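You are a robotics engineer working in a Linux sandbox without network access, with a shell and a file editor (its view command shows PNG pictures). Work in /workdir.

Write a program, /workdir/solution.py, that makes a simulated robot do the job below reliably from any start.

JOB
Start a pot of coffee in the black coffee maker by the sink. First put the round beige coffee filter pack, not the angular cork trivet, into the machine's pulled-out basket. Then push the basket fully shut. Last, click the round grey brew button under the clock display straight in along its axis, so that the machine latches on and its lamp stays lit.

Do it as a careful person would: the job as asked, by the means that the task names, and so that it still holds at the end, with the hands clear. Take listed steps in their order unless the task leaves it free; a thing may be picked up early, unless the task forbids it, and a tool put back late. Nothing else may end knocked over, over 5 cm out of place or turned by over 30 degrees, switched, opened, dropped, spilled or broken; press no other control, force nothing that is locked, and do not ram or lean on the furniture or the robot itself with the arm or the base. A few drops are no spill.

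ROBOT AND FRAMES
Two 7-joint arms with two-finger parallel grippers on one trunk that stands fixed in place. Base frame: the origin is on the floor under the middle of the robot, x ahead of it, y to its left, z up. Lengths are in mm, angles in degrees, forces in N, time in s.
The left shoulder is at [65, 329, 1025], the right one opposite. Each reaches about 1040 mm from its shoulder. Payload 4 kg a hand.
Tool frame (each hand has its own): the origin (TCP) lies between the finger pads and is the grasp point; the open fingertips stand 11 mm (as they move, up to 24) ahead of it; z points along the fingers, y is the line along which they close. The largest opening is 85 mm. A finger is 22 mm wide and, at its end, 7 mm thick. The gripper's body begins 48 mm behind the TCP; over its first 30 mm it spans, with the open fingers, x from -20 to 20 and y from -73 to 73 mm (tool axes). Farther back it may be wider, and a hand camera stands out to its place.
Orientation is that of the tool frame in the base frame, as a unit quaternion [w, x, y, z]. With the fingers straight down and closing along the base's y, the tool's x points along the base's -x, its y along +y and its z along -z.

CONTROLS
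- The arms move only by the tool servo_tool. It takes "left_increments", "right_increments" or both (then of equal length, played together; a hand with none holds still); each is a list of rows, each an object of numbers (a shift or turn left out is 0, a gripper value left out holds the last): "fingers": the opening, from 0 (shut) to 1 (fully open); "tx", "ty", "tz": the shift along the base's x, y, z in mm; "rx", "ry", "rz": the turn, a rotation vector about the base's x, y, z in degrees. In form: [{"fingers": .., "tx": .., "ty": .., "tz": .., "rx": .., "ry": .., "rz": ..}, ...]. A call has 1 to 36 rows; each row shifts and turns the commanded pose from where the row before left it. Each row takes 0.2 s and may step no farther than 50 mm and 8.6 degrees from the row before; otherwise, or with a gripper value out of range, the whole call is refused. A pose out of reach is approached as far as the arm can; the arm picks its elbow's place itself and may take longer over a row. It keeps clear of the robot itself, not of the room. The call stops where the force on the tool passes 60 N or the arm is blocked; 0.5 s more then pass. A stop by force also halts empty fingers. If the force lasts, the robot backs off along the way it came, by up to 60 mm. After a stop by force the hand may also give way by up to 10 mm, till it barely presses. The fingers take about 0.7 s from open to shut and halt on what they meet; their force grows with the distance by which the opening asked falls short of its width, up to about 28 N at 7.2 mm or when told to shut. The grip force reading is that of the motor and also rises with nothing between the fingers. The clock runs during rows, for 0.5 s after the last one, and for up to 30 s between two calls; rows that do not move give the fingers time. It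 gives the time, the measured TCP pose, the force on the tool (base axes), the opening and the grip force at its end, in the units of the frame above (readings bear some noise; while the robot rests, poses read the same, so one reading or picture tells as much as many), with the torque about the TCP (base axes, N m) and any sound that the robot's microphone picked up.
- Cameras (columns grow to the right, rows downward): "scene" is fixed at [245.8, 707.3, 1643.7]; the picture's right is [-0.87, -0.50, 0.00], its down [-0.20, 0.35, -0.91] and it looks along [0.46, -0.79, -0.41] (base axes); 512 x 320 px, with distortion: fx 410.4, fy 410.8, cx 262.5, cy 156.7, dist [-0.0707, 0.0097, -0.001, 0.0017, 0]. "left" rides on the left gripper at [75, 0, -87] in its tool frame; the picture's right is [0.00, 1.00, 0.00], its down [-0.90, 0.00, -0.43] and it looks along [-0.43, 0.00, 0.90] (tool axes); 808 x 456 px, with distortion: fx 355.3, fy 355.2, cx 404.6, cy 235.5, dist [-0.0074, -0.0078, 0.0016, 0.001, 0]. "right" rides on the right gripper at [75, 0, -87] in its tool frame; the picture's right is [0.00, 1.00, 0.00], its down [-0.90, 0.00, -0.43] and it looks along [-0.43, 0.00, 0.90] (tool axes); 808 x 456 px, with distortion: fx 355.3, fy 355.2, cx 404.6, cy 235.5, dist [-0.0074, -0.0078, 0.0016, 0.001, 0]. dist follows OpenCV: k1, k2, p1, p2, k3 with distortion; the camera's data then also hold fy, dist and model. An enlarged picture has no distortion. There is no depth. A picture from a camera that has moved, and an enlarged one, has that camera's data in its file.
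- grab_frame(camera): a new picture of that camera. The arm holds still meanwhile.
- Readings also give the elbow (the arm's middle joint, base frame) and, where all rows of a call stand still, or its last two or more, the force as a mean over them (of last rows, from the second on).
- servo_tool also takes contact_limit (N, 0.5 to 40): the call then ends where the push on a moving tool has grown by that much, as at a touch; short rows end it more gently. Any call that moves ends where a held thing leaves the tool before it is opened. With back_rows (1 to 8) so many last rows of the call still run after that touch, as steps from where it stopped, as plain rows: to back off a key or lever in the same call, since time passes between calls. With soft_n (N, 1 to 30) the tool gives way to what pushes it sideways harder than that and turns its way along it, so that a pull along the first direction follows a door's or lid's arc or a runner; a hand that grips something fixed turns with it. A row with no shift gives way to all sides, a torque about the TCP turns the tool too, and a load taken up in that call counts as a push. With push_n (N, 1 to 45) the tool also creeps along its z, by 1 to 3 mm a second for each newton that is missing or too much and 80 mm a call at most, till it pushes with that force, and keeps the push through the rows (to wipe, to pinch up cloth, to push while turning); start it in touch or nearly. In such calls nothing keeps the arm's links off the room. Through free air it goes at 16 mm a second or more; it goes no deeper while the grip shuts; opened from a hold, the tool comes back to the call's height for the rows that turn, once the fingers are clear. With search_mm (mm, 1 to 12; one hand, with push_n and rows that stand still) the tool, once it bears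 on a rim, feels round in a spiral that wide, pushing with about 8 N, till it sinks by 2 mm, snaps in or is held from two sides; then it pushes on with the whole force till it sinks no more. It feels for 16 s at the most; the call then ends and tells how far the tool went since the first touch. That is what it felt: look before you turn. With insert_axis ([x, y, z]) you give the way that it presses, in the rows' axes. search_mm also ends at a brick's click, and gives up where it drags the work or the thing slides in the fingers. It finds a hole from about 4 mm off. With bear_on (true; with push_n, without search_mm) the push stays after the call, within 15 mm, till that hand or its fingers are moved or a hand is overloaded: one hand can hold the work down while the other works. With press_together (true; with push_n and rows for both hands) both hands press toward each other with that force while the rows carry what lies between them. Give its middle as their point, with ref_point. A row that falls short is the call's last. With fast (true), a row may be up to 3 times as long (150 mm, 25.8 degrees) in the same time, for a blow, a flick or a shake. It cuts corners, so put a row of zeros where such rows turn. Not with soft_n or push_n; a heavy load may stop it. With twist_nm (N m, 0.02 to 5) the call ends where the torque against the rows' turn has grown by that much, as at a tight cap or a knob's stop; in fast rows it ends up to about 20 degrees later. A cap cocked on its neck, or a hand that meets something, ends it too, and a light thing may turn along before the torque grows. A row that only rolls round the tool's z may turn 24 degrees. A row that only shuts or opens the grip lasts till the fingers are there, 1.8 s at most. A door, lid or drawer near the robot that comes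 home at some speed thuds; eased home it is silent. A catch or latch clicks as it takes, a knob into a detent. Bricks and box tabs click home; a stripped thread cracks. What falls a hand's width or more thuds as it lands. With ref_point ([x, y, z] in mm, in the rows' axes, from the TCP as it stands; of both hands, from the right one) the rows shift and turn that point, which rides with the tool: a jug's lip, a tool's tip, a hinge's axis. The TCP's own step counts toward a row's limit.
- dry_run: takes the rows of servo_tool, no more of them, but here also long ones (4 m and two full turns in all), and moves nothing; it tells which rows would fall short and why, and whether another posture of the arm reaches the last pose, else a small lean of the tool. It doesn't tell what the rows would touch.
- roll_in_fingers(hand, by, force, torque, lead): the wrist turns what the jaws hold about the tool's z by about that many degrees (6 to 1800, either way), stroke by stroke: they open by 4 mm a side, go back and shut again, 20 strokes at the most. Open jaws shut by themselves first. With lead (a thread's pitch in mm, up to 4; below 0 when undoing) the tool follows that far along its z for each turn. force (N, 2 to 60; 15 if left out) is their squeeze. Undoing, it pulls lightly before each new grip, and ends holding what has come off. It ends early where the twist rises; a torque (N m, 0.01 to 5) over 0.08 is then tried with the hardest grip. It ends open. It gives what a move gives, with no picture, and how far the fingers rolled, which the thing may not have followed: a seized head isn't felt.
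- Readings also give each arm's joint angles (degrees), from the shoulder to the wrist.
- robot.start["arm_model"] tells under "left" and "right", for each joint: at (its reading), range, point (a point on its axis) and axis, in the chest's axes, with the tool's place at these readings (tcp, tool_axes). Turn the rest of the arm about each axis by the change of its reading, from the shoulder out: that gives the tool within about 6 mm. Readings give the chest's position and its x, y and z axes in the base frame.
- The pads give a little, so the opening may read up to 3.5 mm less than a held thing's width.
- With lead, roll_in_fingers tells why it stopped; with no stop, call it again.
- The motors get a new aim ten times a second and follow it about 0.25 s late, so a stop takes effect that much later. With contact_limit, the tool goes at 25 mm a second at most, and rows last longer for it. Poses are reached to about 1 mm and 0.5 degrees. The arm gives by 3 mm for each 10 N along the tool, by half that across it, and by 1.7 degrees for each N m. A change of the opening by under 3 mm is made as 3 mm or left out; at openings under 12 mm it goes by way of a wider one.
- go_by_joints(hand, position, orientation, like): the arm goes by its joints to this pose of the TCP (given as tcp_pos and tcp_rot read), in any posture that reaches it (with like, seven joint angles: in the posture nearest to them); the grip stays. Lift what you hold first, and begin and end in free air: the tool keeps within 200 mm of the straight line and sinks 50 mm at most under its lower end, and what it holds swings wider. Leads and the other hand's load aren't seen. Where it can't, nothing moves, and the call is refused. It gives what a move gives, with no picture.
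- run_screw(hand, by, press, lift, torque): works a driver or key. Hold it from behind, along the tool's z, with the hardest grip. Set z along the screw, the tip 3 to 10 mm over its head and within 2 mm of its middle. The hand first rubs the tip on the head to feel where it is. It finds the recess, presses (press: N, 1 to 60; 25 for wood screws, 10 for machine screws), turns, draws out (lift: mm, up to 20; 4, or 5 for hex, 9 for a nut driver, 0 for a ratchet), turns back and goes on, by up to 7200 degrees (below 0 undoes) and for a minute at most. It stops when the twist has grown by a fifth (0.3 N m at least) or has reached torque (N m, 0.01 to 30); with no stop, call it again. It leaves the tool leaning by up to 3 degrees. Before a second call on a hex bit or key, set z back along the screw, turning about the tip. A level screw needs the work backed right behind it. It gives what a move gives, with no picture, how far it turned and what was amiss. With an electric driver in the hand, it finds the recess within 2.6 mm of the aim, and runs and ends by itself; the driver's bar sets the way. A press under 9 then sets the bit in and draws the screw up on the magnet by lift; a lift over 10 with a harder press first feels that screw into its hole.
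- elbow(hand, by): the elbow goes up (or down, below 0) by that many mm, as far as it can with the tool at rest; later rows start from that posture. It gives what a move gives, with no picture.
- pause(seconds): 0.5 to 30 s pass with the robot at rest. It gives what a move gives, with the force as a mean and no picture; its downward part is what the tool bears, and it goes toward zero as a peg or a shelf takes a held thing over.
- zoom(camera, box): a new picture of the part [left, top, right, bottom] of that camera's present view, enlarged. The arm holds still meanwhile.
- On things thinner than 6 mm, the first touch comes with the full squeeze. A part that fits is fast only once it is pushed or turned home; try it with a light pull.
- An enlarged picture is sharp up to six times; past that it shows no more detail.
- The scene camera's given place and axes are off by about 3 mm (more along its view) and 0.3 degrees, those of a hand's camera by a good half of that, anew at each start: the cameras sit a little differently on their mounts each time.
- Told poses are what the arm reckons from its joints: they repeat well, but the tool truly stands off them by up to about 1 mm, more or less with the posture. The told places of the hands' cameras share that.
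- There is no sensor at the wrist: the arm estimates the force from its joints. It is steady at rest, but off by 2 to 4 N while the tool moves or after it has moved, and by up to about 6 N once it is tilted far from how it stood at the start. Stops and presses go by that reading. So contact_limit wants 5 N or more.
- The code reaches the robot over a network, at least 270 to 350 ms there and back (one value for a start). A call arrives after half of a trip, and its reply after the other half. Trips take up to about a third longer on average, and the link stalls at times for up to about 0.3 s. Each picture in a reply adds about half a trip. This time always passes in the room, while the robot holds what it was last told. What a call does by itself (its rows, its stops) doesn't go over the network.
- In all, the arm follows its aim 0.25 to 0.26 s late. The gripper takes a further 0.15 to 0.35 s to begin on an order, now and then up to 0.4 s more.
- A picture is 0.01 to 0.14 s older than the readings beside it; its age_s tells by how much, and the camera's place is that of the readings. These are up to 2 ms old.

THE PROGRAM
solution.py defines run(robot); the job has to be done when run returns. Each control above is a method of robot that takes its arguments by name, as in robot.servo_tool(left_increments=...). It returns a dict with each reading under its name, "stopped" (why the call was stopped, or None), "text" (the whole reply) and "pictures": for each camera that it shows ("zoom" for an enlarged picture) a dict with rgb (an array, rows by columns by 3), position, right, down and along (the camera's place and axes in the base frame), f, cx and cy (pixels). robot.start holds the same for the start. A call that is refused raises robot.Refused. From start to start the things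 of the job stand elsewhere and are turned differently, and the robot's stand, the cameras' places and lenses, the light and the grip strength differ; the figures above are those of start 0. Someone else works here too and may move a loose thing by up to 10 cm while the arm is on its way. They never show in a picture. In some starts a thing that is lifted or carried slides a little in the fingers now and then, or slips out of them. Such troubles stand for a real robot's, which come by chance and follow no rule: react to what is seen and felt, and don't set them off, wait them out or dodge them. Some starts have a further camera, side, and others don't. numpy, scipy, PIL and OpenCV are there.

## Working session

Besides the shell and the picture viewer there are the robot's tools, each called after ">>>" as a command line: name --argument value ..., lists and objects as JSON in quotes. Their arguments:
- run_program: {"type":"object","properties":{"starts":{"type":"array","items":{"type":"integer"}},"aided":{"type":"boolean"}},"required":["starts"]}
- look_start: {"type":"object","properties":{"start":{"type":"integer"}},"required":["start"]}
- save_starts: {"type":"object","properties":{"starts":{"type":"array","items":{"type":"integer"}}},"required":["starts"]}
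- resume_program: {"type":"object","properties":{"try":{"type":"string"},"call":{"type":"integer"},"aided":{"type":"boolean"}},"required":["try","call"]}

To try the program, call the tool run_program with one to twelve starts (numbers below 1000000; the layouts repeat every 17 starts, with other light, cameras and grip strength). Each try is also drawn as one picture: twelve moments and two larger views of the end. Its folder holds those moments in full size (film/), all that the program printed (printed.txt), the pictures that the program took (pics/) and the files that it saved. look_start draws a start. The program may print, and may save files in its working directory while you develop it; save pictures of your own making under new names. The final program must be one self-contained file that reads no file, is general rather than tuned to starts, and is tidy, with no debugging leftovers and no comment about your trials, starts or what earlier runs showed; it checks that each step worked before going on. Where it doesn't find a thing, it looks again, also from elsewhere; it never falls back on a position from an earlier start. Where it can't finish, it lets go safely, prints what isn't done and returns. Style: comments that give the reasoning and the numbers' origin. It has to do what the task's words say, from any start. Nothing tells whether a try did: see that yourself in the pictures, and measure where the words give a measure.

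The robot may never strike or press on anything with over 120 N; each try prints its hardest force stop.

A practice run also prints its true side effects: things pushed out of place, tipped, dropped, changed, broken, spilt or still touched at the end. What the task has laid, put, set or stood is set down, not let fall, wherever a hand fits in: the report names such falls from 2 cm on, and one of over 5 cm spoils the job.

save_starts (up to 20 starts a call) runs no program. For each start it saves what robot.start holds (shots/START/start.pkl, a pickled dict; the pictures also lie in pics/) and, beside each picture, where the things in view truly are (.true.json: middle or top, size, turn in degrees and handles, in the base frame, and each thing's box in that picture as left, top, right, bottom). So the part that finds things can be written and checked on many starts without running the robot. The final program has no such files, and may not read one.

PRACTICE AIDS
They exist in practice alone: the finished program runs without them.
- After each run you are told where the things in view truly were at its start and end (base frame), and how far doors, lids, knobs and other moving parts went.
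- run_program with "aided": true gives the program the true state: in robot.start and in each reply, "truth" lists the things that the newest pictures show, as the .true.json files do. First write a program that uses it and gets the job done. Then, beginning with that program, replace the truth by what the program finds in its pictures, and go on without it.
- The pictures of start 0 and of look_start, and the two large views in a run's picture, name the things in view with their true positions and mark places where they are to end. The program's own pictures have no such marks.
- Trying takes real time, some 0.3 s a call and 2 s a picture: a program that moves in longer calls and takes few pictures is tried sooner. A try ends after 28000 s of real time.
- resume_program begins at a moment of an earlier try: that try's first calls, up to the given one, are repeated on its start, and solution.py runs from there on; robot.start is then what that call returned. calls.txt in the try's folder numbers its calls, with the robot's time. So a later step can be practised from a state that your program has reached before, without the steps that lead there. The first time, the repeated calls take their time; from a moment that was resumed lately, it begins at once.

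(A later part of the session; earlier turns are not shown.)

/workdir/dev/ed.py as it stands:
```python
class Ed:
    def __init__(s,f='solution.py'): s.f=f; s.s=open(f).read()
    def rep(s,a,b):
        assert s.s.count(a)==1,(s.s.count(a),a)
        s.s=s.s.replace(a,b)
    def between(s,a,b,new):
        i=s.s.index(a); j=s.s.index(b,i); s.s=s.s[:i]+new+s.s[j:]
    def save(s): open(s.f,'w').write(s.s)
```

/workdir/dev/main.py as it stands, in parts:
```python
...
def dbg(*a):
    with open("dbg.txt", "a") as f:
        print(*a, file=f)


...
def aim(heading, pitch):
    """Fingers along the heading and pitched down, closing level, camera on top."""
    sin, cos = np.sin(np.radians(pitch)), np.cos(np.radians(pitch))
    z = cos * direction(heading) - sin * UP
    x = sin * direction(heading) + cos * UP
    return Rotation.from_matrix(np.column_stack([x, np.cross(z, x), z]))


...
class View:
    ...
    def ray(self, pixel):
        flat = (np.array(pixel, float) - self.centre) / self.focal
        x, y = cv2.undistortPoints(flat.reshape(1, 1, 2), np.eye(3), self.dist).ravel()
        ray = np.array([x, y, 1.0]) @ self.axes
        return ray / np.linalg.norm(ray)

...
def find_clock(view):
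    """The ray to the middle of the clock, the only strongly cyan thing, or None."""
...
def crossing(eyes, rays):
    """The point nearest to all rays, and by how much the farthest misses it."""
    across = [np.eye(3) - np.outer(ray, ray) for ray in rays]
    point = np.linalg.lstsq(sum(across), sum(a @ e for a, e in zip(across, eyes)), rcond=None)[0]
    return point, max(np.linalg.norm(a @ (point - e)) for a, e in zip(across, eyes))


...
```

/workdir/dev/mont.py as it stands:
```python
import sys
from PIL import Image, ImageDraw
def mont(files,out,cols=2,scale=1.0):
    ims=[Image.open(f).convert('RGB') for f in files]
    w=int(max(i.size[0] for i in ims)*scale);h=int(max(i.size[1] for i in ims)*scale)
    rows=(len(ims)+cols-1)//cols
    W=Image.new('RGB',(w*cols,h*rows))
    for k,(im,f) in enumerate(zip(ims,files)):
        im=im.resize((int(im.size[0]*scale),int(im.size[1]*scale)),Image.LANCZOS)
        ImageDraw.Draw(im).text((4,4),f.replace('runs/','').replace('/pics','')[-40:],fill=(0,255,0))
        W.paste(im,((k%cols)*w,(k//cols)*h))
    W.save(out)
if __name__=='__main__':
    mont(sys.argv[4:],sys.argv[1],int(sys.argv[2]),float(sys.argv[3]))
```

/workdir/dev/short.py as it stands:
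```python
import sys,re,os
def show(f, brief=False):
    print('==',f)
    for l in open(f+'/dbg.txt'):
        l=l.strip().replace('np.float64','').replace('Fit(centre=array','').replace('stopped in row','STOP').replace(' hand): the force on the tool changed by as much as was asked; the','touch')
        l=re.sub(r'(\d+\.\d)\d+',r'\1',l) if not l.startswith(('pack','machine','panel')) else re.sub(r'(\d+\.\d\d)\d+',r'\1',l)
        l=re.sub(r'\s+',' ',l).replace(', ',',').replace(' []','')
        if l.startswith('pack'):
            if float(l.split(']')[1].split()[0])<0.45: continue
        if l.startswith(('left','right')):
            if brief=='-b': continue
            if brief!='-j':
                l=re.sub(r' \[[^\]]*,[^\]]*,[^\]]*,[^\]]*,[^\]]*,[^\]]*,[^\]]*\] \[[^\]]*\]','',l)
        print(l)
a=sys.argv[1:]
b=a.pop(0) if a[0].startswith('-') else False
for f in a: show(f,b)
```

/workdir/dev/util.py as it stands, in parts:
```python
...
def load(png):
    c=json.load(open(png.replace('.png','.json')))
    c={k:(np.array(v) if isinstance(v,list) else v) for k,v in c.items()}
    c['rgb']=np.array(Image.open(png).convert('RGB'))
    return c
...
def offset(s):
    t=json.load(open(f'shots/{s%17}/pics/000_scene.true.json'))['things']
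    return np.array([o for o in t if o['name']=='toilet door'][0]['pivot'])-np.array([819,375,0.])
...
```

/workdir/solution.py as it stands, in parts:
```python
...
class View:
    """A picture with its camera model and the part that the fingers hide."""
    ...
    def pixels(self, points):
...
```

View /workdir/runs/017_start112/film.png

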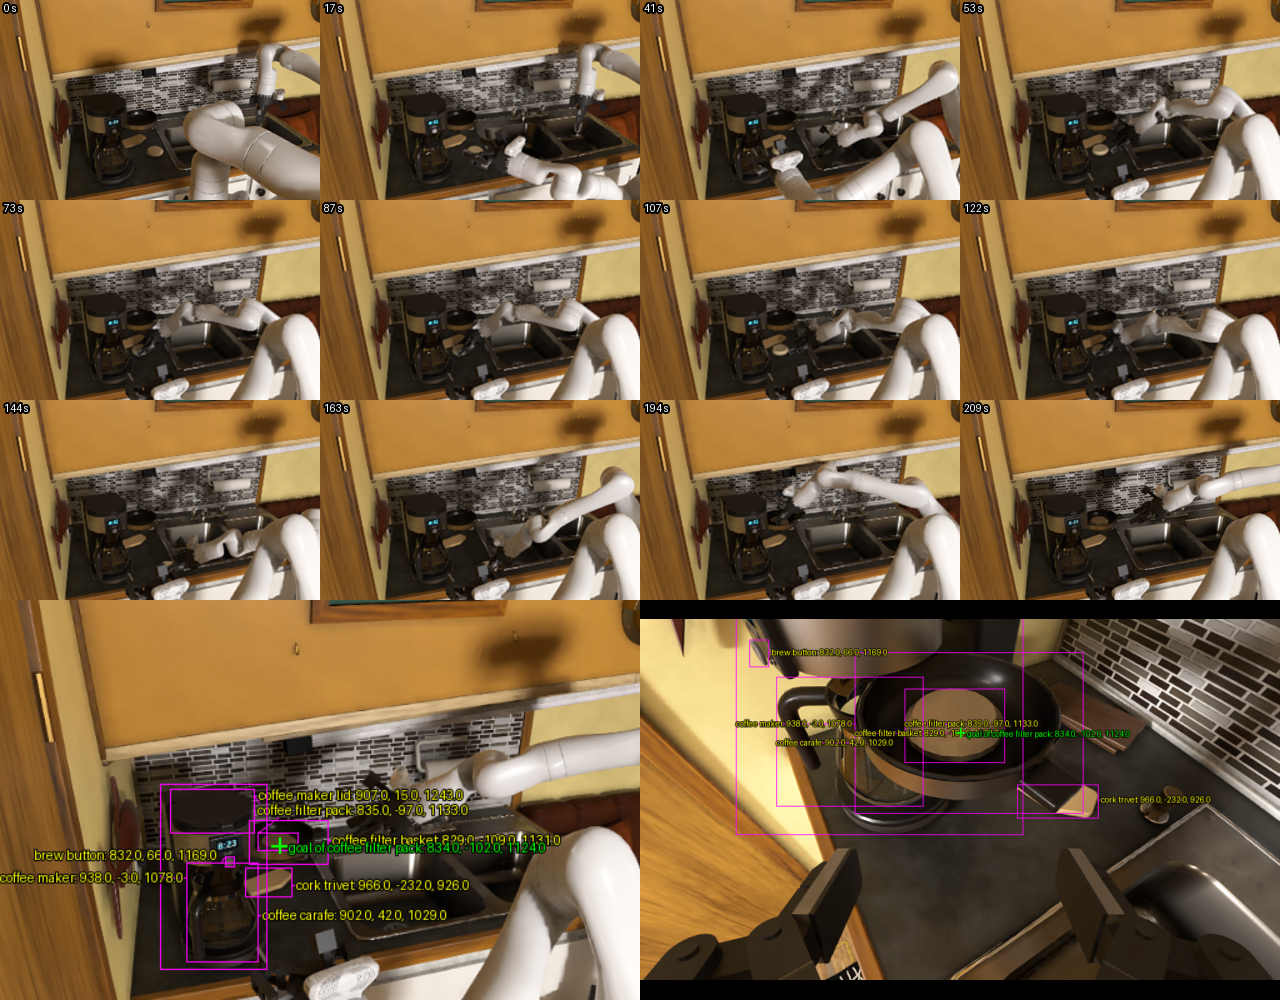

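```bash
cd /workdir && python dev/short.py -j runs/017_start112 | grep -E '^left' | cut -c1-150; echo; python dev/short.py -j runs/017_start105 | grep -E '^left' | cut -c1-150; echo; python dev/short.py -j runs/017_start102 | grep -E '^left' | cut -c1-150; tail -8 runs/017_start112/calls.txt; python - <<'EOF'
import pickle,glob
for f in sorted(glob.glob('/workdir/shots/*/start.pkl'),key=lambda f:int(f.split('/')[-2])):
    s=pickle.load(open(f,'rb'))
    print(f.split('/')[-2],[round(v) for v in s['left_joint angles']],[round(v) for v in s['right_joint angles']],[round(v) for v in s['left_tcp_pos']],[round(v) for v in s['right_tcp_pos']])
EOF
```

```text
left 4.5 [ 374.2 335.2 1129.5] [-0.2,0.9,-1.3] 85.2 0.0 [-61.1,3.2,-62.8,89.7,3.1,89.0,26.4] [61.1,350.0,1444.9]
left 8.0 [ 513.9 264.7 1199.8] [0.3,4.1,-0.8] 85.2 0.0 [-51.9,1.2,-27.7,140.4,-120.7,67.2,147.8] [58.9,338.1,1446.0]
left 10.5 [ 504.4 135.5 1199.4] [1.1,4.1,0.7] 85.2 0.2 [-34.7,-2.2,-48.1,142.7,-162.0,53.0,167.1] [39.1,323.9,1444.8]
left 16.9 [ 643.6 85.5 1170.5] [0.0,4.9,-0.3] 85.2 0.0 [-99.4,-82.9,-63.3,119.4,-145.0,53.1,66.1] [119.1,-83.9,1070.9]
left 19.5 [ 686. 186. 1170.9] [0.8,2.4,0.2] 85.2 0.0 [-141.4,-58.7,-90.6,111.4,-146.9,108.4,101.9] [335.9,94.0,1238.0]
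left 21.8 [ 596.2 220. 1170.6] [1.4,3.5,-0.6] 85.2 0.1 [-137.9,-43.2,-92.1,129.8,-131.8,107.1,120.5] [268.8,125.1,1326.9]
left 40.9 [ 705.9 149.1 1170.1] [0.7,2.7,1.1] 85.2 0.1 [-134.4,-48.0,-103.0,111.7,-143.7,86.7,113.8] [272.0,94.1,1302.0]
left 43.4 [ 597.1 219.2 1170.8] [1.9,3.0,1.6] 85.2 0.0 [-138.8,-39.2,-96.5,129.5,-129.9,103.0,124.2] [254.9,141.9,1347.0]
left 95.0 [ 705.8 148.9 1170.3] [-1.0,5.6,0.6] 85.2 0.1 [-134.7,-47.2,-104.0,111.7,-143.2,86.1,114.6] [270.8,97.8,1306.1]
left 97.3 [ 596.7 219.4 1171.7] [2.4,2.3,0.6] 85.2 0.0 [-138.5,-39.7,-95.6,129.5,-130.0,103.6,123.6] [257.0,138.8,1345.2]
left 146.2 [ 705.2 148.5 1170.2] [-1.1,4.5,0.4] 85.2 0.0 [-134.4,-47.5,-103.6,111.8,-143.4,86.3,114.3] [270.9,95.9,1305.0]
left 148.5 [ 596.2 219.5 1170.2] [1.8,3.6,-0.4] 85.2 0.0 [-138.7,-38.6,-97.0,129.9,-129.8,102.3,125.0] [253.0,144.1,1350.1]
left 208.8 [ 596.5 219.3 1170.5] [0.3,3.6,0.3] 85.2 0.1 [-138.7,-38.6,-96.9,129.7,-129.7,102.4,124.9] [253.0,144.1,1350.1]

left 6.1 [ 373.5 334.8 1129.2] [-0.6,6.5,1.2] 85.2 0.0 [-121.0,-3.0,-113.3,89.8,-2.6,89.1,35.6] [62.1,299.1,1445.1]
left 9.9 [ 513.9 265.3 1199.5] [-1.0,2.6,1.8] 85.2 0.0 [-89.8,45.1,-104.4,139.8,12.2,-31.1,33.0] [48.0,624.0,1326.1]
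left 12.4 [ 503.3 134.7 1199.9] [-1.2,3.7,3.0] 85.2 0.0 [-66.9,20.5,-99.0,142.3,-6.0,-50.6,23.9] [103.9,465.1,1420.9]
left 14.9 [ 513.1 265. 1239.1] [-0.8,4.1,1.8] 85.2 0.1 [-83.2,68.3,-114.5,119.6,22.9,10.8,35.6] [91.9,718.0,1185.9]
left 17.3 [ 504.2 134.5 1238.7] [-1.3,6.7,2.7] 85.2 0.1 [-72.2,48.8,-107.5,128.2,17.0,-15.3,29.7] [142.0,632.0,1307.0]
left 20.0 [ 512.7 265.1 1238.9] [-2.4,4.7,1.6] 85.2 0.0 [-114.6,17.5,-136.2,140.7,-25.1,-44.2,30.9] [-6.1,434.0,1427.0]
left 22.5 [ 504. 133.9 1239.5] [-1.1,6.3,2.8] 85.2 0.0 [-105.4,2.2,-151.6,133.3,-52.4,-56.4,37.3] [40.1,338.0,1445.0]
left 25.4 [ 642.9 26.8 1168.4] [-0.9,4.4,3.5] 85.2 0.1 [-117.4,-27.1,-147.7,114.8,-32.7,-46.8,8.4] [134.2,149.0,1398.1]
left 28.5 [ 688.8 123.6 1167.9] [-2.0,3.4,1.6] 85.2 0.1 [-161.4,-29.7,-148.5,110.1,52.6,-73.7,-43.7] [254.9,245.8,1389.0]
left 30.8 [ 599.5 152.7 1167.9] [-0.1,3.7,1.1] 85.2 0.3 [-148.0,-19.7,-135.5,130.5,45.3,-74.1,-34.3] [175.0,239.0,1418.8]
left 117.9 [ 707.1 80.6 1167.7] [-2.2,3.8,0.9] 85.2 0.0 [-144.5,-31.3,-140.3,110.5,36.2,-63.2,-41.0] [231.0,187.2,1382.0]
left 122.6 [ 786.8 26.5 1167.3] [-3.8,5.2,1.4] 0.0 23.0 [-144.6,-40.0,-143.0,92.8,33.6,-53.5,-47.0] [272.8,157.9,1345.0]
left 125.1 [ 806.2 13.5 1168.6] [-3.5,4.7,2.9] 0.0 22.7 [-144.8,-42.3,-143.2,87.9,33.7,-51.0,-49.1] [284.0,151.2,1333.2]
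left 133.2 [ 815. 8.4 1168.7] [-10.0,6.2,-0.3] 0.0 21.6 [-145.3,-43.1,-144.0,85.6,33.9,-49.4,-49.7] [289.0,151.1,1329.0] STOP 35 (lefttouch ['heard: c
left 135.0 [ 796.2 17.8 1168.4] [-2.8,3.9,3.3] 0.0 22.8 [-144.1,-41.5,-142.7,90.5,32.3,-52.7,-47.3] [278.9,151.0,1336.9]
left 136.5 [ 732. 63.5 1167.2] [-1.1,3.8,1.7] 0.0 22.6 [-144.0,-34.3,-140.7,105.3,34.9,-60.9,-43.3] [243.9,175.0,1370.0]
left 142.5 [ 598.9 153.3 1167.9] [-2.1,4.5,2.8] 0.0 22.5 [-147.4,-20.1,-134.3,130.4,45.9,-74.9,-35.2] [177.0,236.0,1418.0]

left 4.8 [ 373.7 334.5 1128.8] [-1.4,1.1,0.2] 85.1 0.1 [67.1,-3.5,65.2,92.8,3.3,88.9,25.6] [61.1,352.1,1445.1]
left 8.4 [ 513.5 264.6 1199.4] [-3.7,0.9,4.1] 85.1 0.1 [83.4,-40.8,72.9,143.1,18.7,-32.6,23.6] [38.9,600.0,1346.9]
left 15.0 [ 503.4 134.5 1198.6] [-4.5,1.5,5.3] 85.1 0.0 [27.1,-2.6,10.6,144.4,14.5,-52.8,-8.5] [45.9,343.2,1445.0]
left 17.5 [ 637.1 88. 1169.2] [-3.7,1.8,4.0] 85.1 0.1 [41.7,20.4,5.6,122.0,-36.4,-56.8,19.5] [172.9,236.0,1419.0]
left 20.5 [ 680.1 189.1 1170.5] [-3.4,0.3,5.9] 85.1 0.0 [-4.4,25.1,5.6,113.7,55.8,-66.1,-34.9] [238.0,349.0,1405.8]
left 22.7 [ 595.5 217.9 1169.1] [-3.8,1.6,6.7] 85.1 0.1 [-6.1,14.5,6.8,131.7,50.4,-67.8,-26.4] [165.0,347.0,1432.0]
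left 104.0 [ 705. 146.5 1169.2] [-3.1,2.8,5.6] 85.1 0.1 [3.3,25.3,2.0,113.6,39.2,-56.5,-25.3] [239.9,325.1,1405.0]
left 108.8 [ 785. 94.1 1169.6] [-4.3,2.4,4.8] 0.0 18.2 [8.1,33.5,0.3,97.1,36.2,-46.6,-26.5] [290.9,302.1,1376.0]
left 111.2 [ 804.9 81.8 1168.9] [-4.0,1.9,4.8] 0.0 18.3 [9.7,35.9,1.1,92.7,35.9,-44.9,-28.2] [304.1,294.1,1365.0]
left 117.7 [ 811.8 77.3 1168.8] [-4.8,3.6,5.5] 0.0 12.5 [10.1,36.8,1.0,91.1,35.6,-44.3,-27.8] [309.0,291.1,1361.1] STOP 28 (lefttouch ['heard: click']
left 119.5 [ 794.2 88.2 1169.6] [-3.3,1.1,5.0] 0.0 18.3 [9.2,34.7,1.0,95.2,35.6,-46.3,-26.9] [298.1,297.0,1371.0]
left 120.9 [ 729.7 130.6 1169.2] [-2.4,0.3,5.0] 0.0 18.5 [4.8,27.8,1.2,108.9,37.4,-53.8,-25.0] [256.1,319.0,1397.1]
left 126.8 [ 595.5 218.4 1168.8] [-3.1,-0.2,6.1] 0.0 18.0 [-8.2,14.7,4.4,131.6,50.5,-67.5,-25.9] [164.9,351.2,1431.9]
92 197.9 s servo_tool
93 200.3 s servo_tool
94 201.8 s servo_tool
95 202.1 s grab_frame
96 203.8 s servo_tool
97 204.9 s servo_tool
98 207.8 s servo_tool
99 208.8 s servo_tool
0 [106, -30, 69, 93, 28, 98, 144] [115, -40, 62, 93, 36, 106, 131] [374, 335, 1129] [374, -335, 1129]
1 [-108, -18, -80, 90, -18, 93, -153] [39, 25, 67, 72, -23, 97, -158] [374, 335, 1129] [499, -335, 1129]
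2 [116, -41, 61, 93, 37, 107, 129] [39, 25, 67, 72, -23, 97, -158] [373, 335, 1130] [499, -335, 1129]
3 [109, -33, 67, 93, 30, 100, 140] [39, 25, 67, 72, -23, 97, -158] [374, 336, 1129] [499, -335, 1129]
4 [-108, -17, -81, 90, -17, 93, -154] [39, 25, 67, 72, -23, 97, -158] [373, 336, 1129] [499, -336, 1129]
5 [-109, -21, -78, 90, -20, 94, -149] [-110, -22, -77, 90, -21, 95, -148] [374, 335, 1130] [374, -335, 1130]
6 [108, -32, 68, 93, 30, 99, 142] [115, -40, 62, 93, 36, 106, 131] [373, 335, 1129] [374, -335, 1129]
7 [113, -38, 63, 93, 34, 104, 134] [39, 25, 67, 72, -23, 97, -158] [374, 336, 1129] [499, -336, 1129]
8 [-108, -17, -81, 90, -17, 93, -154] [39, 25, 67, 72, -23, 97, -158] [374, 336, 1129] [499, -336, 1129]
9 [113, -38, 63, 93, 34, 104, 134] [39, 25, 67, 72, -23, 97, -158] [373, 335, 1129] [499, -335, 1130]
10 [-107, -16, -82, 90, -16, 92, -155] [112, -37, 64, 93, 34, 103, 134] [374, 335, 1129] [374, -336, 1129]
11 [-110, -22, -76, 90, -21, 95, -148] [115, -40, 62, 93, 36, 106, 131] [374, 336, 1129] [374, -336, 1129]
12 [-107, -16, -82, 90, -16, 92, -155] [112, -37, 64, 93, 34, 103, 134] [374, 335, 1129] [374, -336, 1129]
13 [113, -38, 63, 93, 34, 104, 134] [39, 25, 67, 72, -23, 97, -158] [373, 335, 1129] [499, -335, 1129]
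14 [-109, -21, -78, 90, -20, 94, -149] [-109, -22, -77, 90, -21, 95, -148] [373, 335, 1129] [374, -335, 1130]
15 [-107, -16, -82, 90, -16, 92, -155] [113, -37, 64, 93, 34, 103, 134] [374, 336, 1129] [374, -336, 1129]
16 [-110, -22, -76, 90, -21, 95, -148] [115, -40, 62, 93, 36, 106, 131] [374, 335, 1129] [374, -335, 1129]
```

```bash
cd /workdir && cp dev/main.py solution.py && cat >> solution.py <<'EOF'


def run(robot):
    def go(side, p, rot, like):
        try:
            r = robot.go_by_joints(hand=side, position=[float(v) for v in p], orientation=np.roll(rot.as_quat(), 1).tolist(), like=like)
            print(side, r["t"], r[side + "_tcp_pos"], r[side + "_joint angles"], r[side + "_elbow"], r["stopped"], r["text"].split("\n")[0][:200])
        except robot.Refused as e:
            print(side, "refused", e)
    mid = [0, 0, 0, 73, 0, 0, 0]
    print(robot.start["left_joint angles"], robot.start["right_joint angles"])
    go("left", [514, 265, 1199], aim(-28, 0), mid)
    go("right", [525, -133, 1101], aim(6, 40), mid)
    go("right", [525, -133, 1101], aim(6, 40), mid)
EOF
```

```text
(no output)
```

>>> run_program --starts '[0,5,1]' --aided true

```text
start 0: the program ran to its end; ended at 23 s after 3 calls; force stops 0; side effects: none; picture: runs/018_start0/film.png
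truly, at the start (base frame, mm): coffee filter pack middle [687.0, -102.0, 931.0], turned 130.0 degrees; inside of the coffee filter basket top [834.0, -102.0, 1124.0], turned -123.0 degrees; coffee filter basket middle [829.0, -109.0, 1131.0], slid to 140.0 (shut 0.0, open 140.0); brew button middle [832.0, 66.0, 1169.0], slid to -0.0 (shut 0.0, open 3.0); tap spout middle [708.0, -589.0, 1002.0], turned to 0.0 degrees (shut 0.0, open 80.0); toilet door middle [573.0, 651.0, 896.0], turned to 0.0 degrees (shut 0.0, open 100.0)
truly, at the end (base frame, mm): coffee filter pack middle [687.0, -102.0, 931.0], turned 130.0 degrees; inside of the coffee filter basket top [834.0, -102.0, 1124.0], turned -123.0 degrees; coffee filter basket middle [829.0, -109.0, 1131.0], slid to 140.0 (shut 0.0, open 140.0); brew button middle [832.0, 66.0, 1169.0], slid to -0.0 (shut 0.0, open 3.0); coffee carafe middle [902.0, 42.0, 1029.0], turned -73.0 degrees; coffee maker lid middle [907.0, 15.0, 1243.0], turned to 0.0 degrees (shut 0.0, open 130.0)
truly, parts that move: coffee filter basket slides from 0 (shut) to 140 (open) mm: 140 at the start, 140 to 140 on the way, 140 at the end; brew button slides from 0 (shut) to 3 (open) mm: -0 at the start, -0 to -0 on the way, -0 at the end; tap spout turns from 0 (shut) to 80 (open) degrees: 0 at the start, 0 to 0 on the way, 0 at the end; toilet door turns from 0 (shut) to 100 (open) degrees: 0 at the start, 0 to 0 on the way, 0 at the end; coffee maker lid turns from 0 (shut) to 130 (open) degrees: 0 at the start, 0 to 0 on the way, 0 at the end
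[106.1, -29.6, 69.0, 92.9, 27.8, 97.8, 144.1] [115.0, -40.0, 61.6, 92.7, 36.0, 105.5, 130.8]
left 10.2 [513.5, 264.7, 1199.0] [-58.6, 1.4, -34.7, 140.6, 58.6, -67.0, -31.2] [58.2, 339.0, 1446.0] None t: 10.2
right 21.4 [525.0, -132.8, 1101.1] [60.6, 0.5, 24.1, 117.2, 56.1, 28.1, -73.5] [68.0, -327.0, 1446.0] None t: 21.4
right 22.6 [525.0, -132.8, 1101.2] [60.6, 0.5, 24.1, 117.2, 56.1, 28.1, -73.5] [68.0, -327.0, 1446.0] None t: 22.6

start 5: the program ran to its end; ended at 21 s after 3 calls; force stops 0; side effects: none; picture: runs/018_start5/film.png
truly, at the start (base frame, mm): coffee filter pack middle [757.0, -229.0, 930.0], turned 24.0 degrees; inside of the coffee filter basket top [798.0, -138.0, 1124.0], turned -123.0 degrees; coffee filter basket middle [794.0, -144.0, 1131.0], slid to 140.0 (shut 0.0, open 140.0); toilet door middle [537.0, 615.0, 896.0], turned to 0.0 degrees (shut 0.0, open 100.0); tap spout middle [673.0, -624.0, 1002.0], turned to 0.0 degrees (shut 0.0, open 80.0)
truly, at the end (base frame, mm): coffee filter pack middle [757.0, -229.0, 930.0], turned 24.0 degrees; inside of the coffee filter basket top [798.0, -138.0, 1124.0], turned -123.0 degrees; coffee filter basket middle [794.0, -144.0, 1131.0], slid to 140.0 (shut 0.0, open 140.0); coffee carafe middle [866.0, 6.0, 1029.0], turned -73.0 degrees; coffee maker lid middle [872.0, -21.0, 1243.0], turned to 0.0 degrees (shut 0.0, open 130.0); coffee maker middle [903.0, -38.0, 1078.0], turned -123.0 degrees
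truly, parts that move: coffee filter basket slides from 0 (shut) to 140 (open) mm: 140 at the start, 140 to 140 on the way, 140 at the end; toilet door turns from 0 (shut) to 100 (open) degrees: 0 at the start, 0 to 0 on the way, 0 at the end; tap spout turns from 0 (shut) to 80 (open) degrees: 0 at the start, 0 to 0 on the way, 0 at the end; coffee maker lid turns from 0 (shut) to 130 (open) degrees: 0 at the start, 0 to 0 on the way, 0 at the end
[-109.0, -20.7, -77.5, 89.7, -20.2, 94.5, -149.4] [-109.5, -21.5, -76.7, 89.8, -21.0, 94.9, -148.2]
left 10.5 [514.2, 264.9, 1199.2] [-63.4, 1.4, -39.3, 140.1, 59.2, -66.5, -32.2] [57.1, 339.0, 1446.1] None t: 10.5
right 18.6 [525.1, -133.1, 1100.5] [31.4, 1.3, -5.4, 116.4, 56.6, 28.3, -74.2] [70.1, -329.9, 1445.2] None t: 18.6
right 20.5 [525.1, -133.2, 1100.7] [31.4, 1.3, -5.4, 116.4, 56.5, 28.2, -74.2] [70.1, -329.9, 1445.2] None t: 20.5

start 1: the program ran to its end; ended at 16 s after 3 calls; force stops 0; side effects: none; picture: runs/018_start1/film.png
truly, at the start (base frame, mm): coffee filter pack middle [712.0, -41.0, 931.0], turned -140.0 degrees; coffee filter basket middle [829.0, -109.0, 1131.0], slid to 140.0 (shut 0.0, open 140.0); brew button middle [832.0, 66.0, 1169.0], slid to -0.0 (shut 0.0, open 3.0); tap spout middle [708.0, -589.0, 1002.0], turned to 0.0 degrees (shut 0.0, open 80.0); toilet door middle [573.0, 651.0, 896.0], turned to 0.0 degrees (shut 0.0, open 100.0); hot tap middle [797.0, -631.0, 969.0], turned to 0.0 degrees (shut 0.0, open 120.0)
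truly, at the end (base frame, mm): coffee filter pack middle [712.0, -41.0, 931.0], turned -140.0 degrees; coffee filter basket middle [829.0, -109.0, 1131.0], slid to 140.0 (shut 0.0, open 140.0); brew button middle [832.0, 66.0, 1169.0], slid to -0.0 (shut 0.0, open 3.0); coffee carafe middle [902.0, 42.0, 1029.0], turned -73.0 degrees; coffee maker lid middle [907.0, 15.0, 1243.0], turned to 0.0 degrees (shut 0.0, open 130.0)
truly, parts that move: coffee filter basket slides from 0 (shut) to 140 (open) mm: 140 at the start, 140 to 140 on the way, 140 at the end; brew button slides from 0 (shut) to 3 (open) mm: -0 at the start, -0 to -0 on the way, -0 at the end; tap spout turns from 0 (shut) to 80 (open) degrees: 0 at the start, 0 to 0 on the way, 0 at the end; toilet door turns from 0 (shut) to 100 (open) degrees: 0 at the start, 0 to 0 on the way, 0 at the end; hot tap turns from 0 (shut) to 120 (open) degrees: 0 at the start, 0 to 0 on the way, 0 at the end; coffee maker lid turns from 0 (shut) to 130 (open) degrees: 0 at the start, 0 to 0 on the way, 0 at the end
[-107.6, -17.8, -80.2, 89.8, -17.6, 93.1, -153.0] [39.2, 24.9, 66.6, 72.1, -23.0, 96.9, -157.5]
left 9.8 [513.3, 265.1, 1198.9] [-71.4, 2.2, -47.4, 140.2, 59.2, -66.5, -31.0] [57.1, 342.9, 1445.1] None t: 9.8
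right 15.1 [525.1, -132.4, 1101.1] [58.1, 0.6, 21.7, 117.0, 55.5, 27.9, -72.9] [68.1, -327.0, 1445.8] None t: 15.1
right 16.2 [525.3, -132.7, 1101.0] [58.0, 0.6, 21.7, 117.0, 55.5, 27.8, -72.9] [69.0, -327.0, 1446.1] None t: 16.2
```

View /workdir/runs/018_start5/film.png

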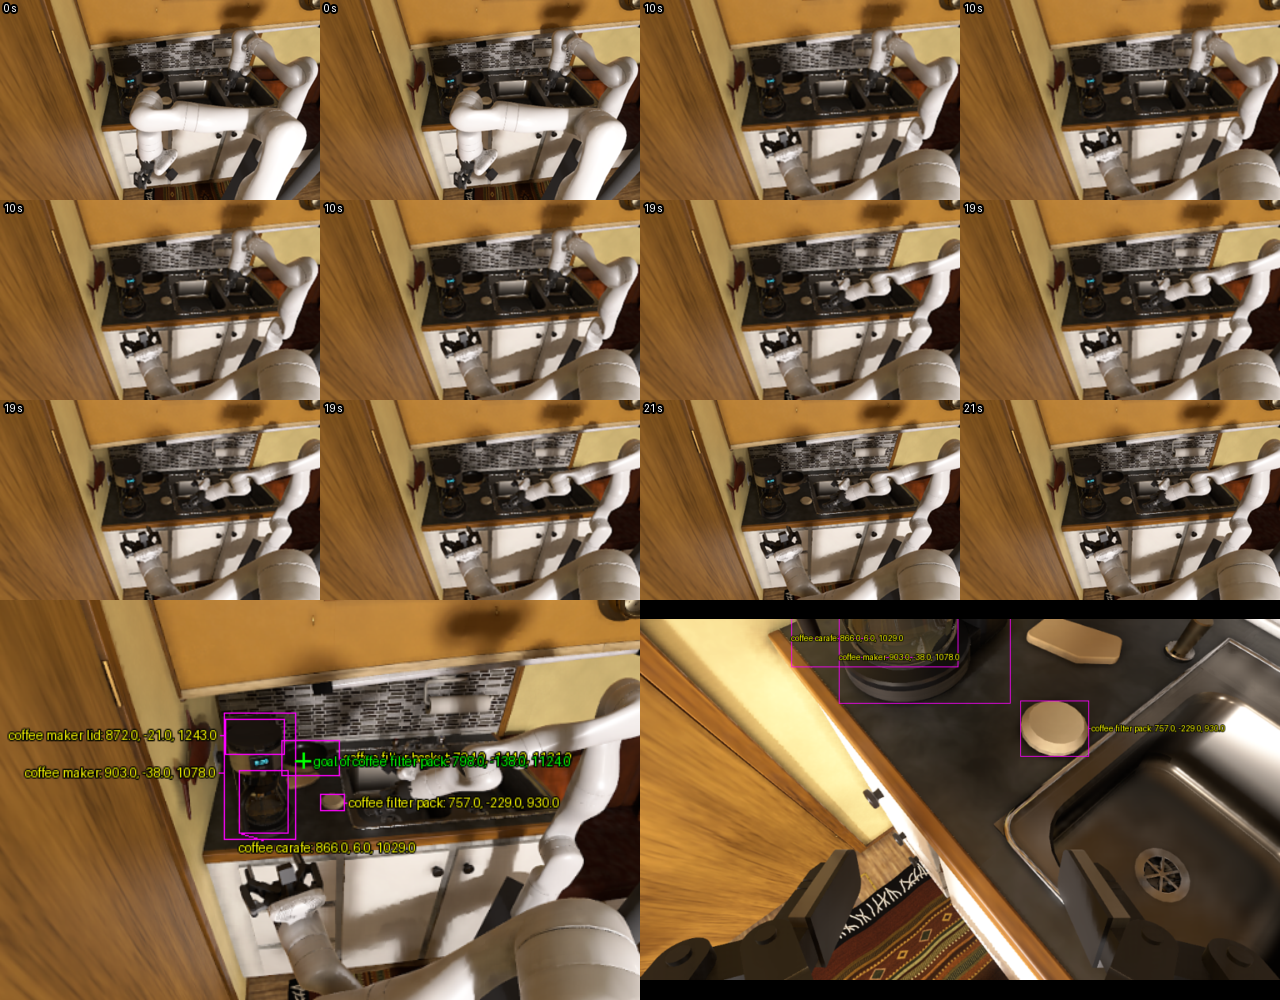

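```bash
cd /workdir && python dev/short.py -b runs/017_start105 | head -8; ls runs/017_start105/pics | head -20
```

```text
== runs/017_start105
clock [ 833.0 -7.2 1202.8 ] 0.2
machine ([ 831.32,-3.47,1168.07]),support=(0.70),seen=(1.0)) ([ 830.48,-172.27,1152.77]),support=(0.72),seen=(1.0)) -34.12 140.20
pack [ 648. -176.5 931.8] 0.97 1.0 197 163 114
pack [ 648.1 -176.5 931.6] 0.97 1.0 197 163 114
grasp [ 649.4 -176.2 929.0] 4.8 48
pack [ 648.6 -176.4 930.3] 1.0 1.0 166 133 88
pack [ 540.4 -186.2 939.2] 0.54 0.49 88 54 24
000_left.json
000_left.png
000_right.json
000_right.png
000_scene.json
000_scene.png
000_side.json
000_side.png
004_left.json
004_left.png
007_left.json
007_left.png
009_left.json
009_left.png
011_left.json
011_left.png
014_left.json
014_left.png
016_left.json
016_left.png
```

```bash
cd /workdir && cp dev/main.py solution.py && python dev/mont.py /tmp/m.png 3 0.55 runs/017_start105/pics/0{04,07,09,11,14,16}_left.png && python - <<'EOF'
import sys,json,glob,numpy as np,cv2
sys.path.insert(0,'/workdir')
from PIL import Image
for f in sorted(glob.glob('/workdir/runs/017_start105/pics/*_left.png'))[1:7]+[sorted(glob.glob(r+'/pics/*_left.png'))[1] for r in sorted(glob.glob('/workdir/runs/017*'))]:
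    rgb=cv2.GaussianBlur(np.array(Image.open(f).convert('RGB')).astype(np.float32),(0,0),0.8)
    r,g,b=np.moveaxis(rgb,-1,0)
    glow=np.minimum(g,b)-1.3*r
    mask=cv2.dilate((glow>10).astype(np.uint8),np.ones((5,5),np.uint8))
    n,lab,box,_=cv2.connectedComponentsWithStats(mask)
    s=np.bincount(lab.ravel(),np.maximum(glow,0).ravel()); s[0]=0
    print(f[-32:],np.round(np.sort(s)[::-1][:3]),box[s.argmax()][:4],round(float(glow.max())))
EOF
```

```text
s/017_start105/pics/004_left.png [373. 233.   0.] [461 120   9  12] 15
s/017_start105/pics/007_left.png [2291.  112.    0.] [368 120  30  21] 20
s/017_start105/pics/009_left.png [193. 136.   0.] [347 146   8   7] 16
s/017_start105/pics/011_left.png [4113.    0.] [245 160  42  23] 26
s/017_start105/pics/014_left.png [3970.    0.] [578 156  43  23] 22
s/017_start105/pics/016_left.png [2818.    0.] [478 158  37  22] 22
s/017_start102/pics/004_left.png [3200.    0.] [408 121  36  20] 34
s/017_start103/pics/004_left.png [4855.    0.] [408 119  37  21] 35
s/017_start104/pics/004_left.png [781. 288.   0.] [416 126  20  12] 18
s/017_start105/pics/004_left.png [373. 233.   0.] [461 120   9  12] 15
s/017_start106/pics/004_left.png [3926.    0.] [406 118  35  20] 30
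s/017_start107/pics/004_left.png [1906.   88.    0.] [449 119  27  20] 24
s/017_start108/pics/004_left.png [2165.    0.] [417 115  33  18] 30
s/017_start109/pics/004_left.png [3504.    0.] [416 115  33  19] 28
s/017_start110/pics/004_left.png [5384.    0.] [404 118  36  21] 34
s/017_start111/pics/004_left.png [4246.    0.] [454 115  34  19] 34
s/017_start112/pics/004_left.png [3106.   78.    0.] [408 118  34  19] 26
s/017_start113/pics/004_left.png [3949.    0.] [410 120  36  20] 31
```

View /tmp/m.png

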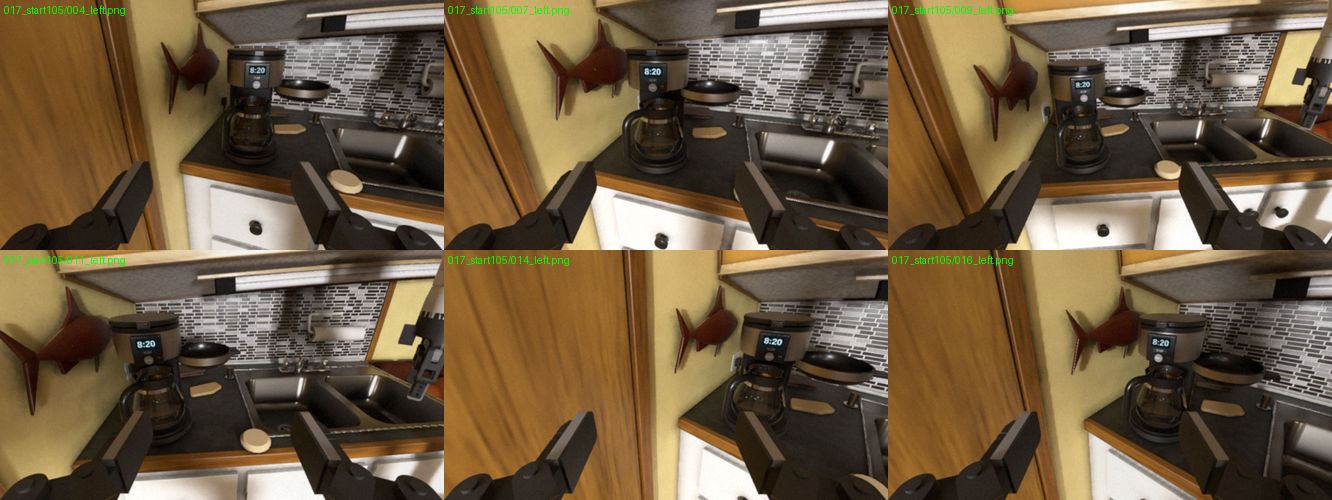

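```bash
cd /workdir && cat dev/util.py; cat > dev/t7.py <<'EOF'
import sys,json,glob,re,numpy as np,cv2
sys.path.insert(0,'dev'); sys.path.insert(0,'.')
from PIL import Image
import solution as S
from util import offset
def load(f):
    j=json.load(open(f[:-4]+'.json')); j['rgb']=np.array(Image.open(f).convert('RGB')); return j
def cases():
    seen=set()
    for r in sorted(glob.glob('runs/*_start*')):
        s=int(r.split('start')[1])
        if s in seen: continue
        n=0
        for f in sorted(glob.glob(r+'/pics/*_left.png'))[1:7]:
            j=load(f); v=S.View(j)
            clock=np.array([835,63.5,1204])+offset(s%17)*[1,1,0]
            px=v.pixels(clock)
            if np.linalg.norm(clock-v.eye)>360 and abs(v.axes[2][2])<0.5 and 20<px[0]<790 and 20<px[1]<300:
                n+=1; yield f,v,clock,px
        if n: seen.add(s)
if __name__=='__main__':
  C=list(cases()); print(len(C))
  for k in (1.0,1.1,1.2,1.3):
   for sig in (3,5):
    P=[];O=[]
    for f,v,clock,px in C:
        r,g,b=np.moveaxis(v.rgb,-1,0)
        gl=cv2.GaussianBlur(np.maximum(np.minimum(g,b)-k*r,0),(0,0),sig)
        yy,xx=np.mgrid[:456,:808]; near=np.hypot(xx-px[0],yy-px[1])<45
        P.append(gl[near].max()); O.append(gl[~near].max())
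    P=np.array(P);O=np.array(O)
    print(k,sig,'clock min/med %.1f %.1f'%(P.min(),np.median(P)),'other med/max %.1f %.1f'%(np.median(O),O.max()),'worst ratio %.2f'%(O/P).max())
EOF
python dev/t7.py
```

```text
import json,pickle,numpy as np,cv2
from PIL import Image
def load(png):
    c=json.load(open(png.replace('.png','.json')))
    c={k:(np.array(v) if isinstance(v,list) else v) for k,v in c.items()}
    c['rgb']=np.array(Image.open(png).convert('RGB'))
    return c
def K(c): return np.array([[c['f'],0,c['cx']],[0,c.get('fy',c['f']),c['cy']],[0,0,1.]])
def ray(c,u,v):
    p=cv2.undistortPoints(np.array([[[u,v]]],float),K(c),np.array(c.get('dist',np.zeros(5)),float))[0,0]
    d=c['right']*p[0]+c['down']*p[1]+c['along']; return d/np.linalg.norm(d)
def proj(c,P):
    d=np.atleast_2d(P)-c['position']; q=np.stack([d@c['right'],d@c['down'],d@c['along']],1)
    return cv2.projectPoints(q,np.zeros(3),np.zeros(3),K(c),np.array(c.get('dist',np.zeros(5)),float))[0][:,0]
def tri(obs):
    A=np.zeros((3,3));b=np.zeros(3)
    for c,u,v in obs:
        d=ray(c,u,v);M=np.eye(3)-np.outer(d,d);A+=M;b+=M@c['position']
    P=np.linalg.solve(A,b)
    return P,[np.linalg.norm(np.cross(P-c['position'],ray(c,u,v))) for c,u,v in obs]
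def onz(c,u,v,z):
    d=ray(c,u,v); return c['position']+d*(z-c['position'][2])/d[2]
def offset(s):
    t=json.load(open(f'shots/{s%17}/pics/000_scene.true.json'))['things']
    return np.array([o for o in t if o['name']=='toilet door'][0]['pivot'])-np.array([819,375,0.])
def circ(x,y,z,R,step=4):
    a=np.radians(np.arange(0,360,step)); return np.c_[x+R*np.cos(a),y+R*np.sin(a),np.full(len(a),z)]
def overlay(c,sets,gamma=.7):
    im=np.ascontiguousarray(np.clip((c['rgb']/255.)**gamma*255,0,255).astype(np.uint8))
    for P,col in sets:
        for q in proj(c,P):
            if abs(q).max()<5000: cv2.circle(im,(int(round(q[0])),int(round(q[1]))),1,col,-1)
    return im
def grid(ims,out,cols=2,scale=1):
    ims=[cv2.resize(i,None,fx=scale,fy=scale,interpolation=cv2.INTER_AREA) if scale!=1 else i for i in ims]
    h=max(i.shape[0] for i in ims);w=max(i.shape[1] for i in ims);rows=-(-len(ims)//cols)
    W=np.zeros((h*rows,w*cols,3),np.uint8)
    for k,i in enumerate(ims):
        if i.ndim==2: i=np.dstack([i]*3)
        W[k//cols*h:k//cols*h+i.shape[0],k%cols*w:k%cols*w+i.shape[1]]=i
    Image.fromarray(W).save(out)
61
1.0 3 clock min/med 23.1 31.2 other med/max 0.1 7.4 worst ratio 0.24
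1.0 5 clock min/med 17.2 24.1 other med/max 0.1 5.7 worst ratio 0.21
1.1 3 clock min/med 12.4 22.0 other med/max 0.0 0.1 worst ratio 0.01
1.1 5 clock min/med 9.7 16.9 other med/max 0.0 0.1 worst ratio 0.00
1.2 3 clock min/med 4.9 15.6 other med/max 0.0 0.1 worst ratio 0.00
1.2 5 clock min/med 3.7 11.0 other med/max 0.0 0.0 worst ratio 0.00
1.3 3 clock min/med 3.0 11.2 other med/max 0.0 0.0 worst ratio 0.00
1.3 5 clock min/med 1.5 7.3 other med/max 0.0 0.0 worst ratio 0.00
```

```bash
cd /workdir && cat > /tmp/e.py <<'EOF'
import sys; sys.path.insert(0,'dev')
from ed import Ed
e=Ed('dev/main.py')
e.between('def find_clock(view):','def crossing(','''def find_clock(view):
    """The ray to the middle of the clock, the only strongly cyan thing, or None."""
    red, green, blue = np.moveaxis(view.rgb, -1, 0)
    # Cyan beyond what a camera's cast gives to white, blurred till the digits form one blob.
    glow = cv2.GaussianBlur(np.maximum(np.minimum(green, blue) - 1.1 * red, 0), (0, 0), 5)
    if glow.max() < 2:
        return None
    _, labels = cv2.connectedComponents((glow > 0.3 * glow.max()).astype(np.uint8))
    # The digits outshine their glow, and their box is centred whatever the time.
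    light = np.where(labels == labels.flat[glow.argmax()], blue, 0)
    rows, columns = np.nonzero(light > 0.7 * light.max())
    return view.ray([(columns.min() + columns.max()) / 2, (rows.min() + rows.max()) / 2])


''')
e.save()
EOF
python /tmp/e.py; cp dev/main.py solution.py; cat > dev/t8.py <<'EOF'
import sys; sys.path.insert(0,'dev'); sys.path.insert(0,'.')
import numpy as np, solution as S, t7
C=list(t7.cases())
for gain in ([1,1,1],[1.1,1,.9],[.9,1,1.1],[1.18,1,.85],[.85,1,1.18],[.6,.6,.6],[1.5,1.5,1.5]):
    E=[];miss=0
    for f,v,clock,px in C:
        j=t7.load(f); j['rgb']=np.clip(j['rgb']*np.array(gain),0,255); w=S.View(j)
        r=S.find_clock(w)
        if r is None: miss+=1; continue
        E.append(np.linalg.norm(np.cross(clock-w.eye,r)))
    print(gain,'missed',miss,'err med %.1f max %.1f'%(np.median(E),max(E)),'n>8:',sum(e>8 for e in E))
EOF
python dev/t8.py
```

```text
[1, 1, 1] missed 0 err med 2.0 max 5.8 n>8: 0
[1.1, 1, 0.9] missed 0 err med 2.2 max 6.2 n>8: 0
[0.9, 1, 1.1] missed 0 err med 2.0 max 8.0 n>8: 1
[1.18, 1, 0.85] missed 3 err med 2.3 max 8.3 n>8: 1
[0.85, 1, 1.18] missed 0 err med 2.6 max 9.4 n>8: 5
[0.6, 0.6, 0.6] missed 0 err med 2.0 max 5.8 n>8: 0
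[1.5, 1.5, 1.5] missed 0 err med 2.2 max 8.0 n>8: 1
```

```bash
cd /workdir && python - <<'EOF'
import glob,re,numpy as np
R=[]
for r in sorted(glob.glob('runs/0*')):
    if int(r[5:8])<8: continue
    try: L=open(r+'/dbg.txt').read().split('\n')
    except FileNotFoundError: continue
    for l in L:
        if l.startswith('pack '):
            p=[float(x) for x in l[l.index('[')+1:l.index(']')].split()]
            v=[float(x) for x in l[l.index(']')+1:].split()]
            R.append((r[5:],*p,*v))
A=np.array([x[1:] for x in R])
sup,seen,r,g,b=A[:,3:].T
print(len(A))
hi=sup>0.62
print('hi: min red',r[hi].min(),'b/r',np.sort((b/r)[hi])[:6].round(2),'r/g',(r/g)[hi].min().round(2),'g/b',(g/b)[hi].min().round(2))
print('hist support',np.histogram(sup,np.arange(0.4,1.06,0.05))[0])
s=set()
for x in R:
    if 0.52<x[4]<0.8 and x[5]>0.33:
        k=(x[0],round(x[1]/8),round(x[2]/8),round(x[3]/30))
        if k not in s: s.add(k); print(x)
EOF
```

```text
1650
hi: min red 60.0 b/r [0.32 0.32 0.32 0.38 0.42 0.43] r/g 1.09 g/b 1.27
hist support [ 23  24  13   8   2   7  10  40  44  95 117 209 267]
('008_start2', 766.5, -168.7, 942.2, 0.77, 0.61, 153.3718, 129.42813, 93.046555)
('008_start2', 703.0, -90.7, 1166.9, 0.73, 0.62, 183.80394, 141.3357, 86.92455)
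('008_start3', 739.9, -407.9, 921.1, 0.55, 0.4, 55.904102, 42.819454, 30.773027)
('009_start11', 667.4, 24.2, 940.2, 0.54, 0.36, 169.0, 117.0, 49.0)
('009_start11', 841.2, -100.6, 1128.1, 0.76, 1.0, 139.0, 114.0, 83.0)
('009_start15', 837.8, -238.6, 949.1, 0.78, 0.56, 140.0, 116.0, 80.0)
('009_start15', 739.0, -152.2, 1160.6, 0.57, 0.78, 177.0, 144.0, 97.0)
('009_start15', 742.2, -151.1, 920.0, 0.75, 1.0, 210.0, 179.0, 131.0)
('009_start15', 735.4, -152.4, 928.8, 0.75, 0.96, 147.0, 120.0, 81.0)
('009_start15', 735.8, -151.0, 951.5, 0.73, 0.51, 169.0, 146.0, 109.0)
('009_start15', 740.1, -145.9, 1160.9, 0.66, 0.65, 190.0, 152.0, 103.0)
('009_start15', 874.5, -136.2, 1125.3, 0.78, 1.0, 155.0, 127.0, 87.0)
('009_start3', 699.8, -184.9, 1162.8, 0.55, 0.68, 195.0, 162.0, 118.0)
('009_start8', 653.3, -181.0, 930.2, 0.65, 0.36, 67.0, 45.0, 28.0)
('009_start8', 842.2, -100.2, 1124.3, 0.79, 1.0, 177.0, 140.0, 97.0)
('009_start9', 720.9, -130.7, 949.0, 0.76, 0.58, 159.0, 130.0, 88.0)
('011_start15', 903.6, -296.3, 932.9, 0.79, 1.0, 200.0, 172.0, 128.0)
('011_start3', 830.7, -172.8, 1134.0, 0.79, 1.0, 122.0, 94.0, 62.0)
('011_start8', 653.3, -181.0, 927.4, 0.59, 0.38, 70.0, 50.0, 28.0)
('013_start0', 890.6, -143.1, 933.1, 0.75, 1.0, 185.0, 159.0, 123.0)
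('013_start0', 883.9, -142.0, 938.0, 0.76, 1.0, 179.0, 153.0, 117.0)
('013_start0', 889.3, -141.5, 956.0, 0.66, 0.44, 97.0, 79.0, 54.0)
('013_start11', 666.9, 25.3, 938.1, 0.54, 0.36, 169.0, 115.0, 49.0)
('013_start11', 833.8, -102.9, 1135.3, 0.78, 1.0, 140.0, 114.0, 84.0)
('013_start14', 864.2, -30.4, 944.7, 0.56, 0.38, 0.0, 0.0, 0.0)
('013_start14', 738.6, -18.2, 933.7, 0.74, 0.6, 148.0, 110.0, 64.0)
('013_start4', 812.0, -102.8, 1133.7, 0.79, 1.0, 133.0, 100.0, 62.0)
('013_start8', 653.4, -181.3, 929.4, 0.65, 0.36, 71.0, 49.0, 27.0)
('013_start8', 819.3, -104.6, 1130.8, 0.74, 1.0, 160.0, 120.0, 75.0)
('015_start0', 882.6, -143.8, 937.3, 0.75, 1.0, 185.0, 158.0, 120.0)
('015_start0', 903.6, -143.0, 942.3, 0.53, 0.76, 120.0, 95.0, 66.0)
('015_start6', 905.6, -214.0, 929.7, 0.79, 1.0, 200.0, 162.0, 112.0)
('017_start102', 830.9, -104.0, 1135.7, 0.79, 1.0, 143.0, 108.0, 68.0)
('017_start105', 540.4, -186.2, 939.2, 0.54, 0.49, 88.0, 54.0, 24.0)
('017_start107', 728.9, -330.0, 933.0, 0.54, 0.39, 65.0, 48.0, 32.0)
('017_start108', 872.7, -137.4, 1129.8, 0.72, 1.0, 127.0, 97.0, 62.0)
('017_start110', 654.9, -181.6, 930.0, 0.65, 0.36, 60.0, 46.0, 29.0)
('017_start110', 834.8, -100.1, 1133.9, 0.79, 1.0, 134.0, 110.0, 72.0)
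('017_start112', 889.5, -173.8, 929.9, 0.79, 1.0, 231.0, 194.0, 144.0)
('017_start112', 890.0, -169.5, 944.1, 0.75, 0.61, 107.0, 80.0, 50.0)
('017_start112', 892.5, -172.3, 951.7, 0.74, 0.54, 103.0, 78.0, 49.0)
('017_start112', 599.6, -60.7, 938.5, 0.56, 0.35, 134.0, 88.0, 47.0)<stdin>:16: RuntimeWarning: invalid value encountered in divide
```

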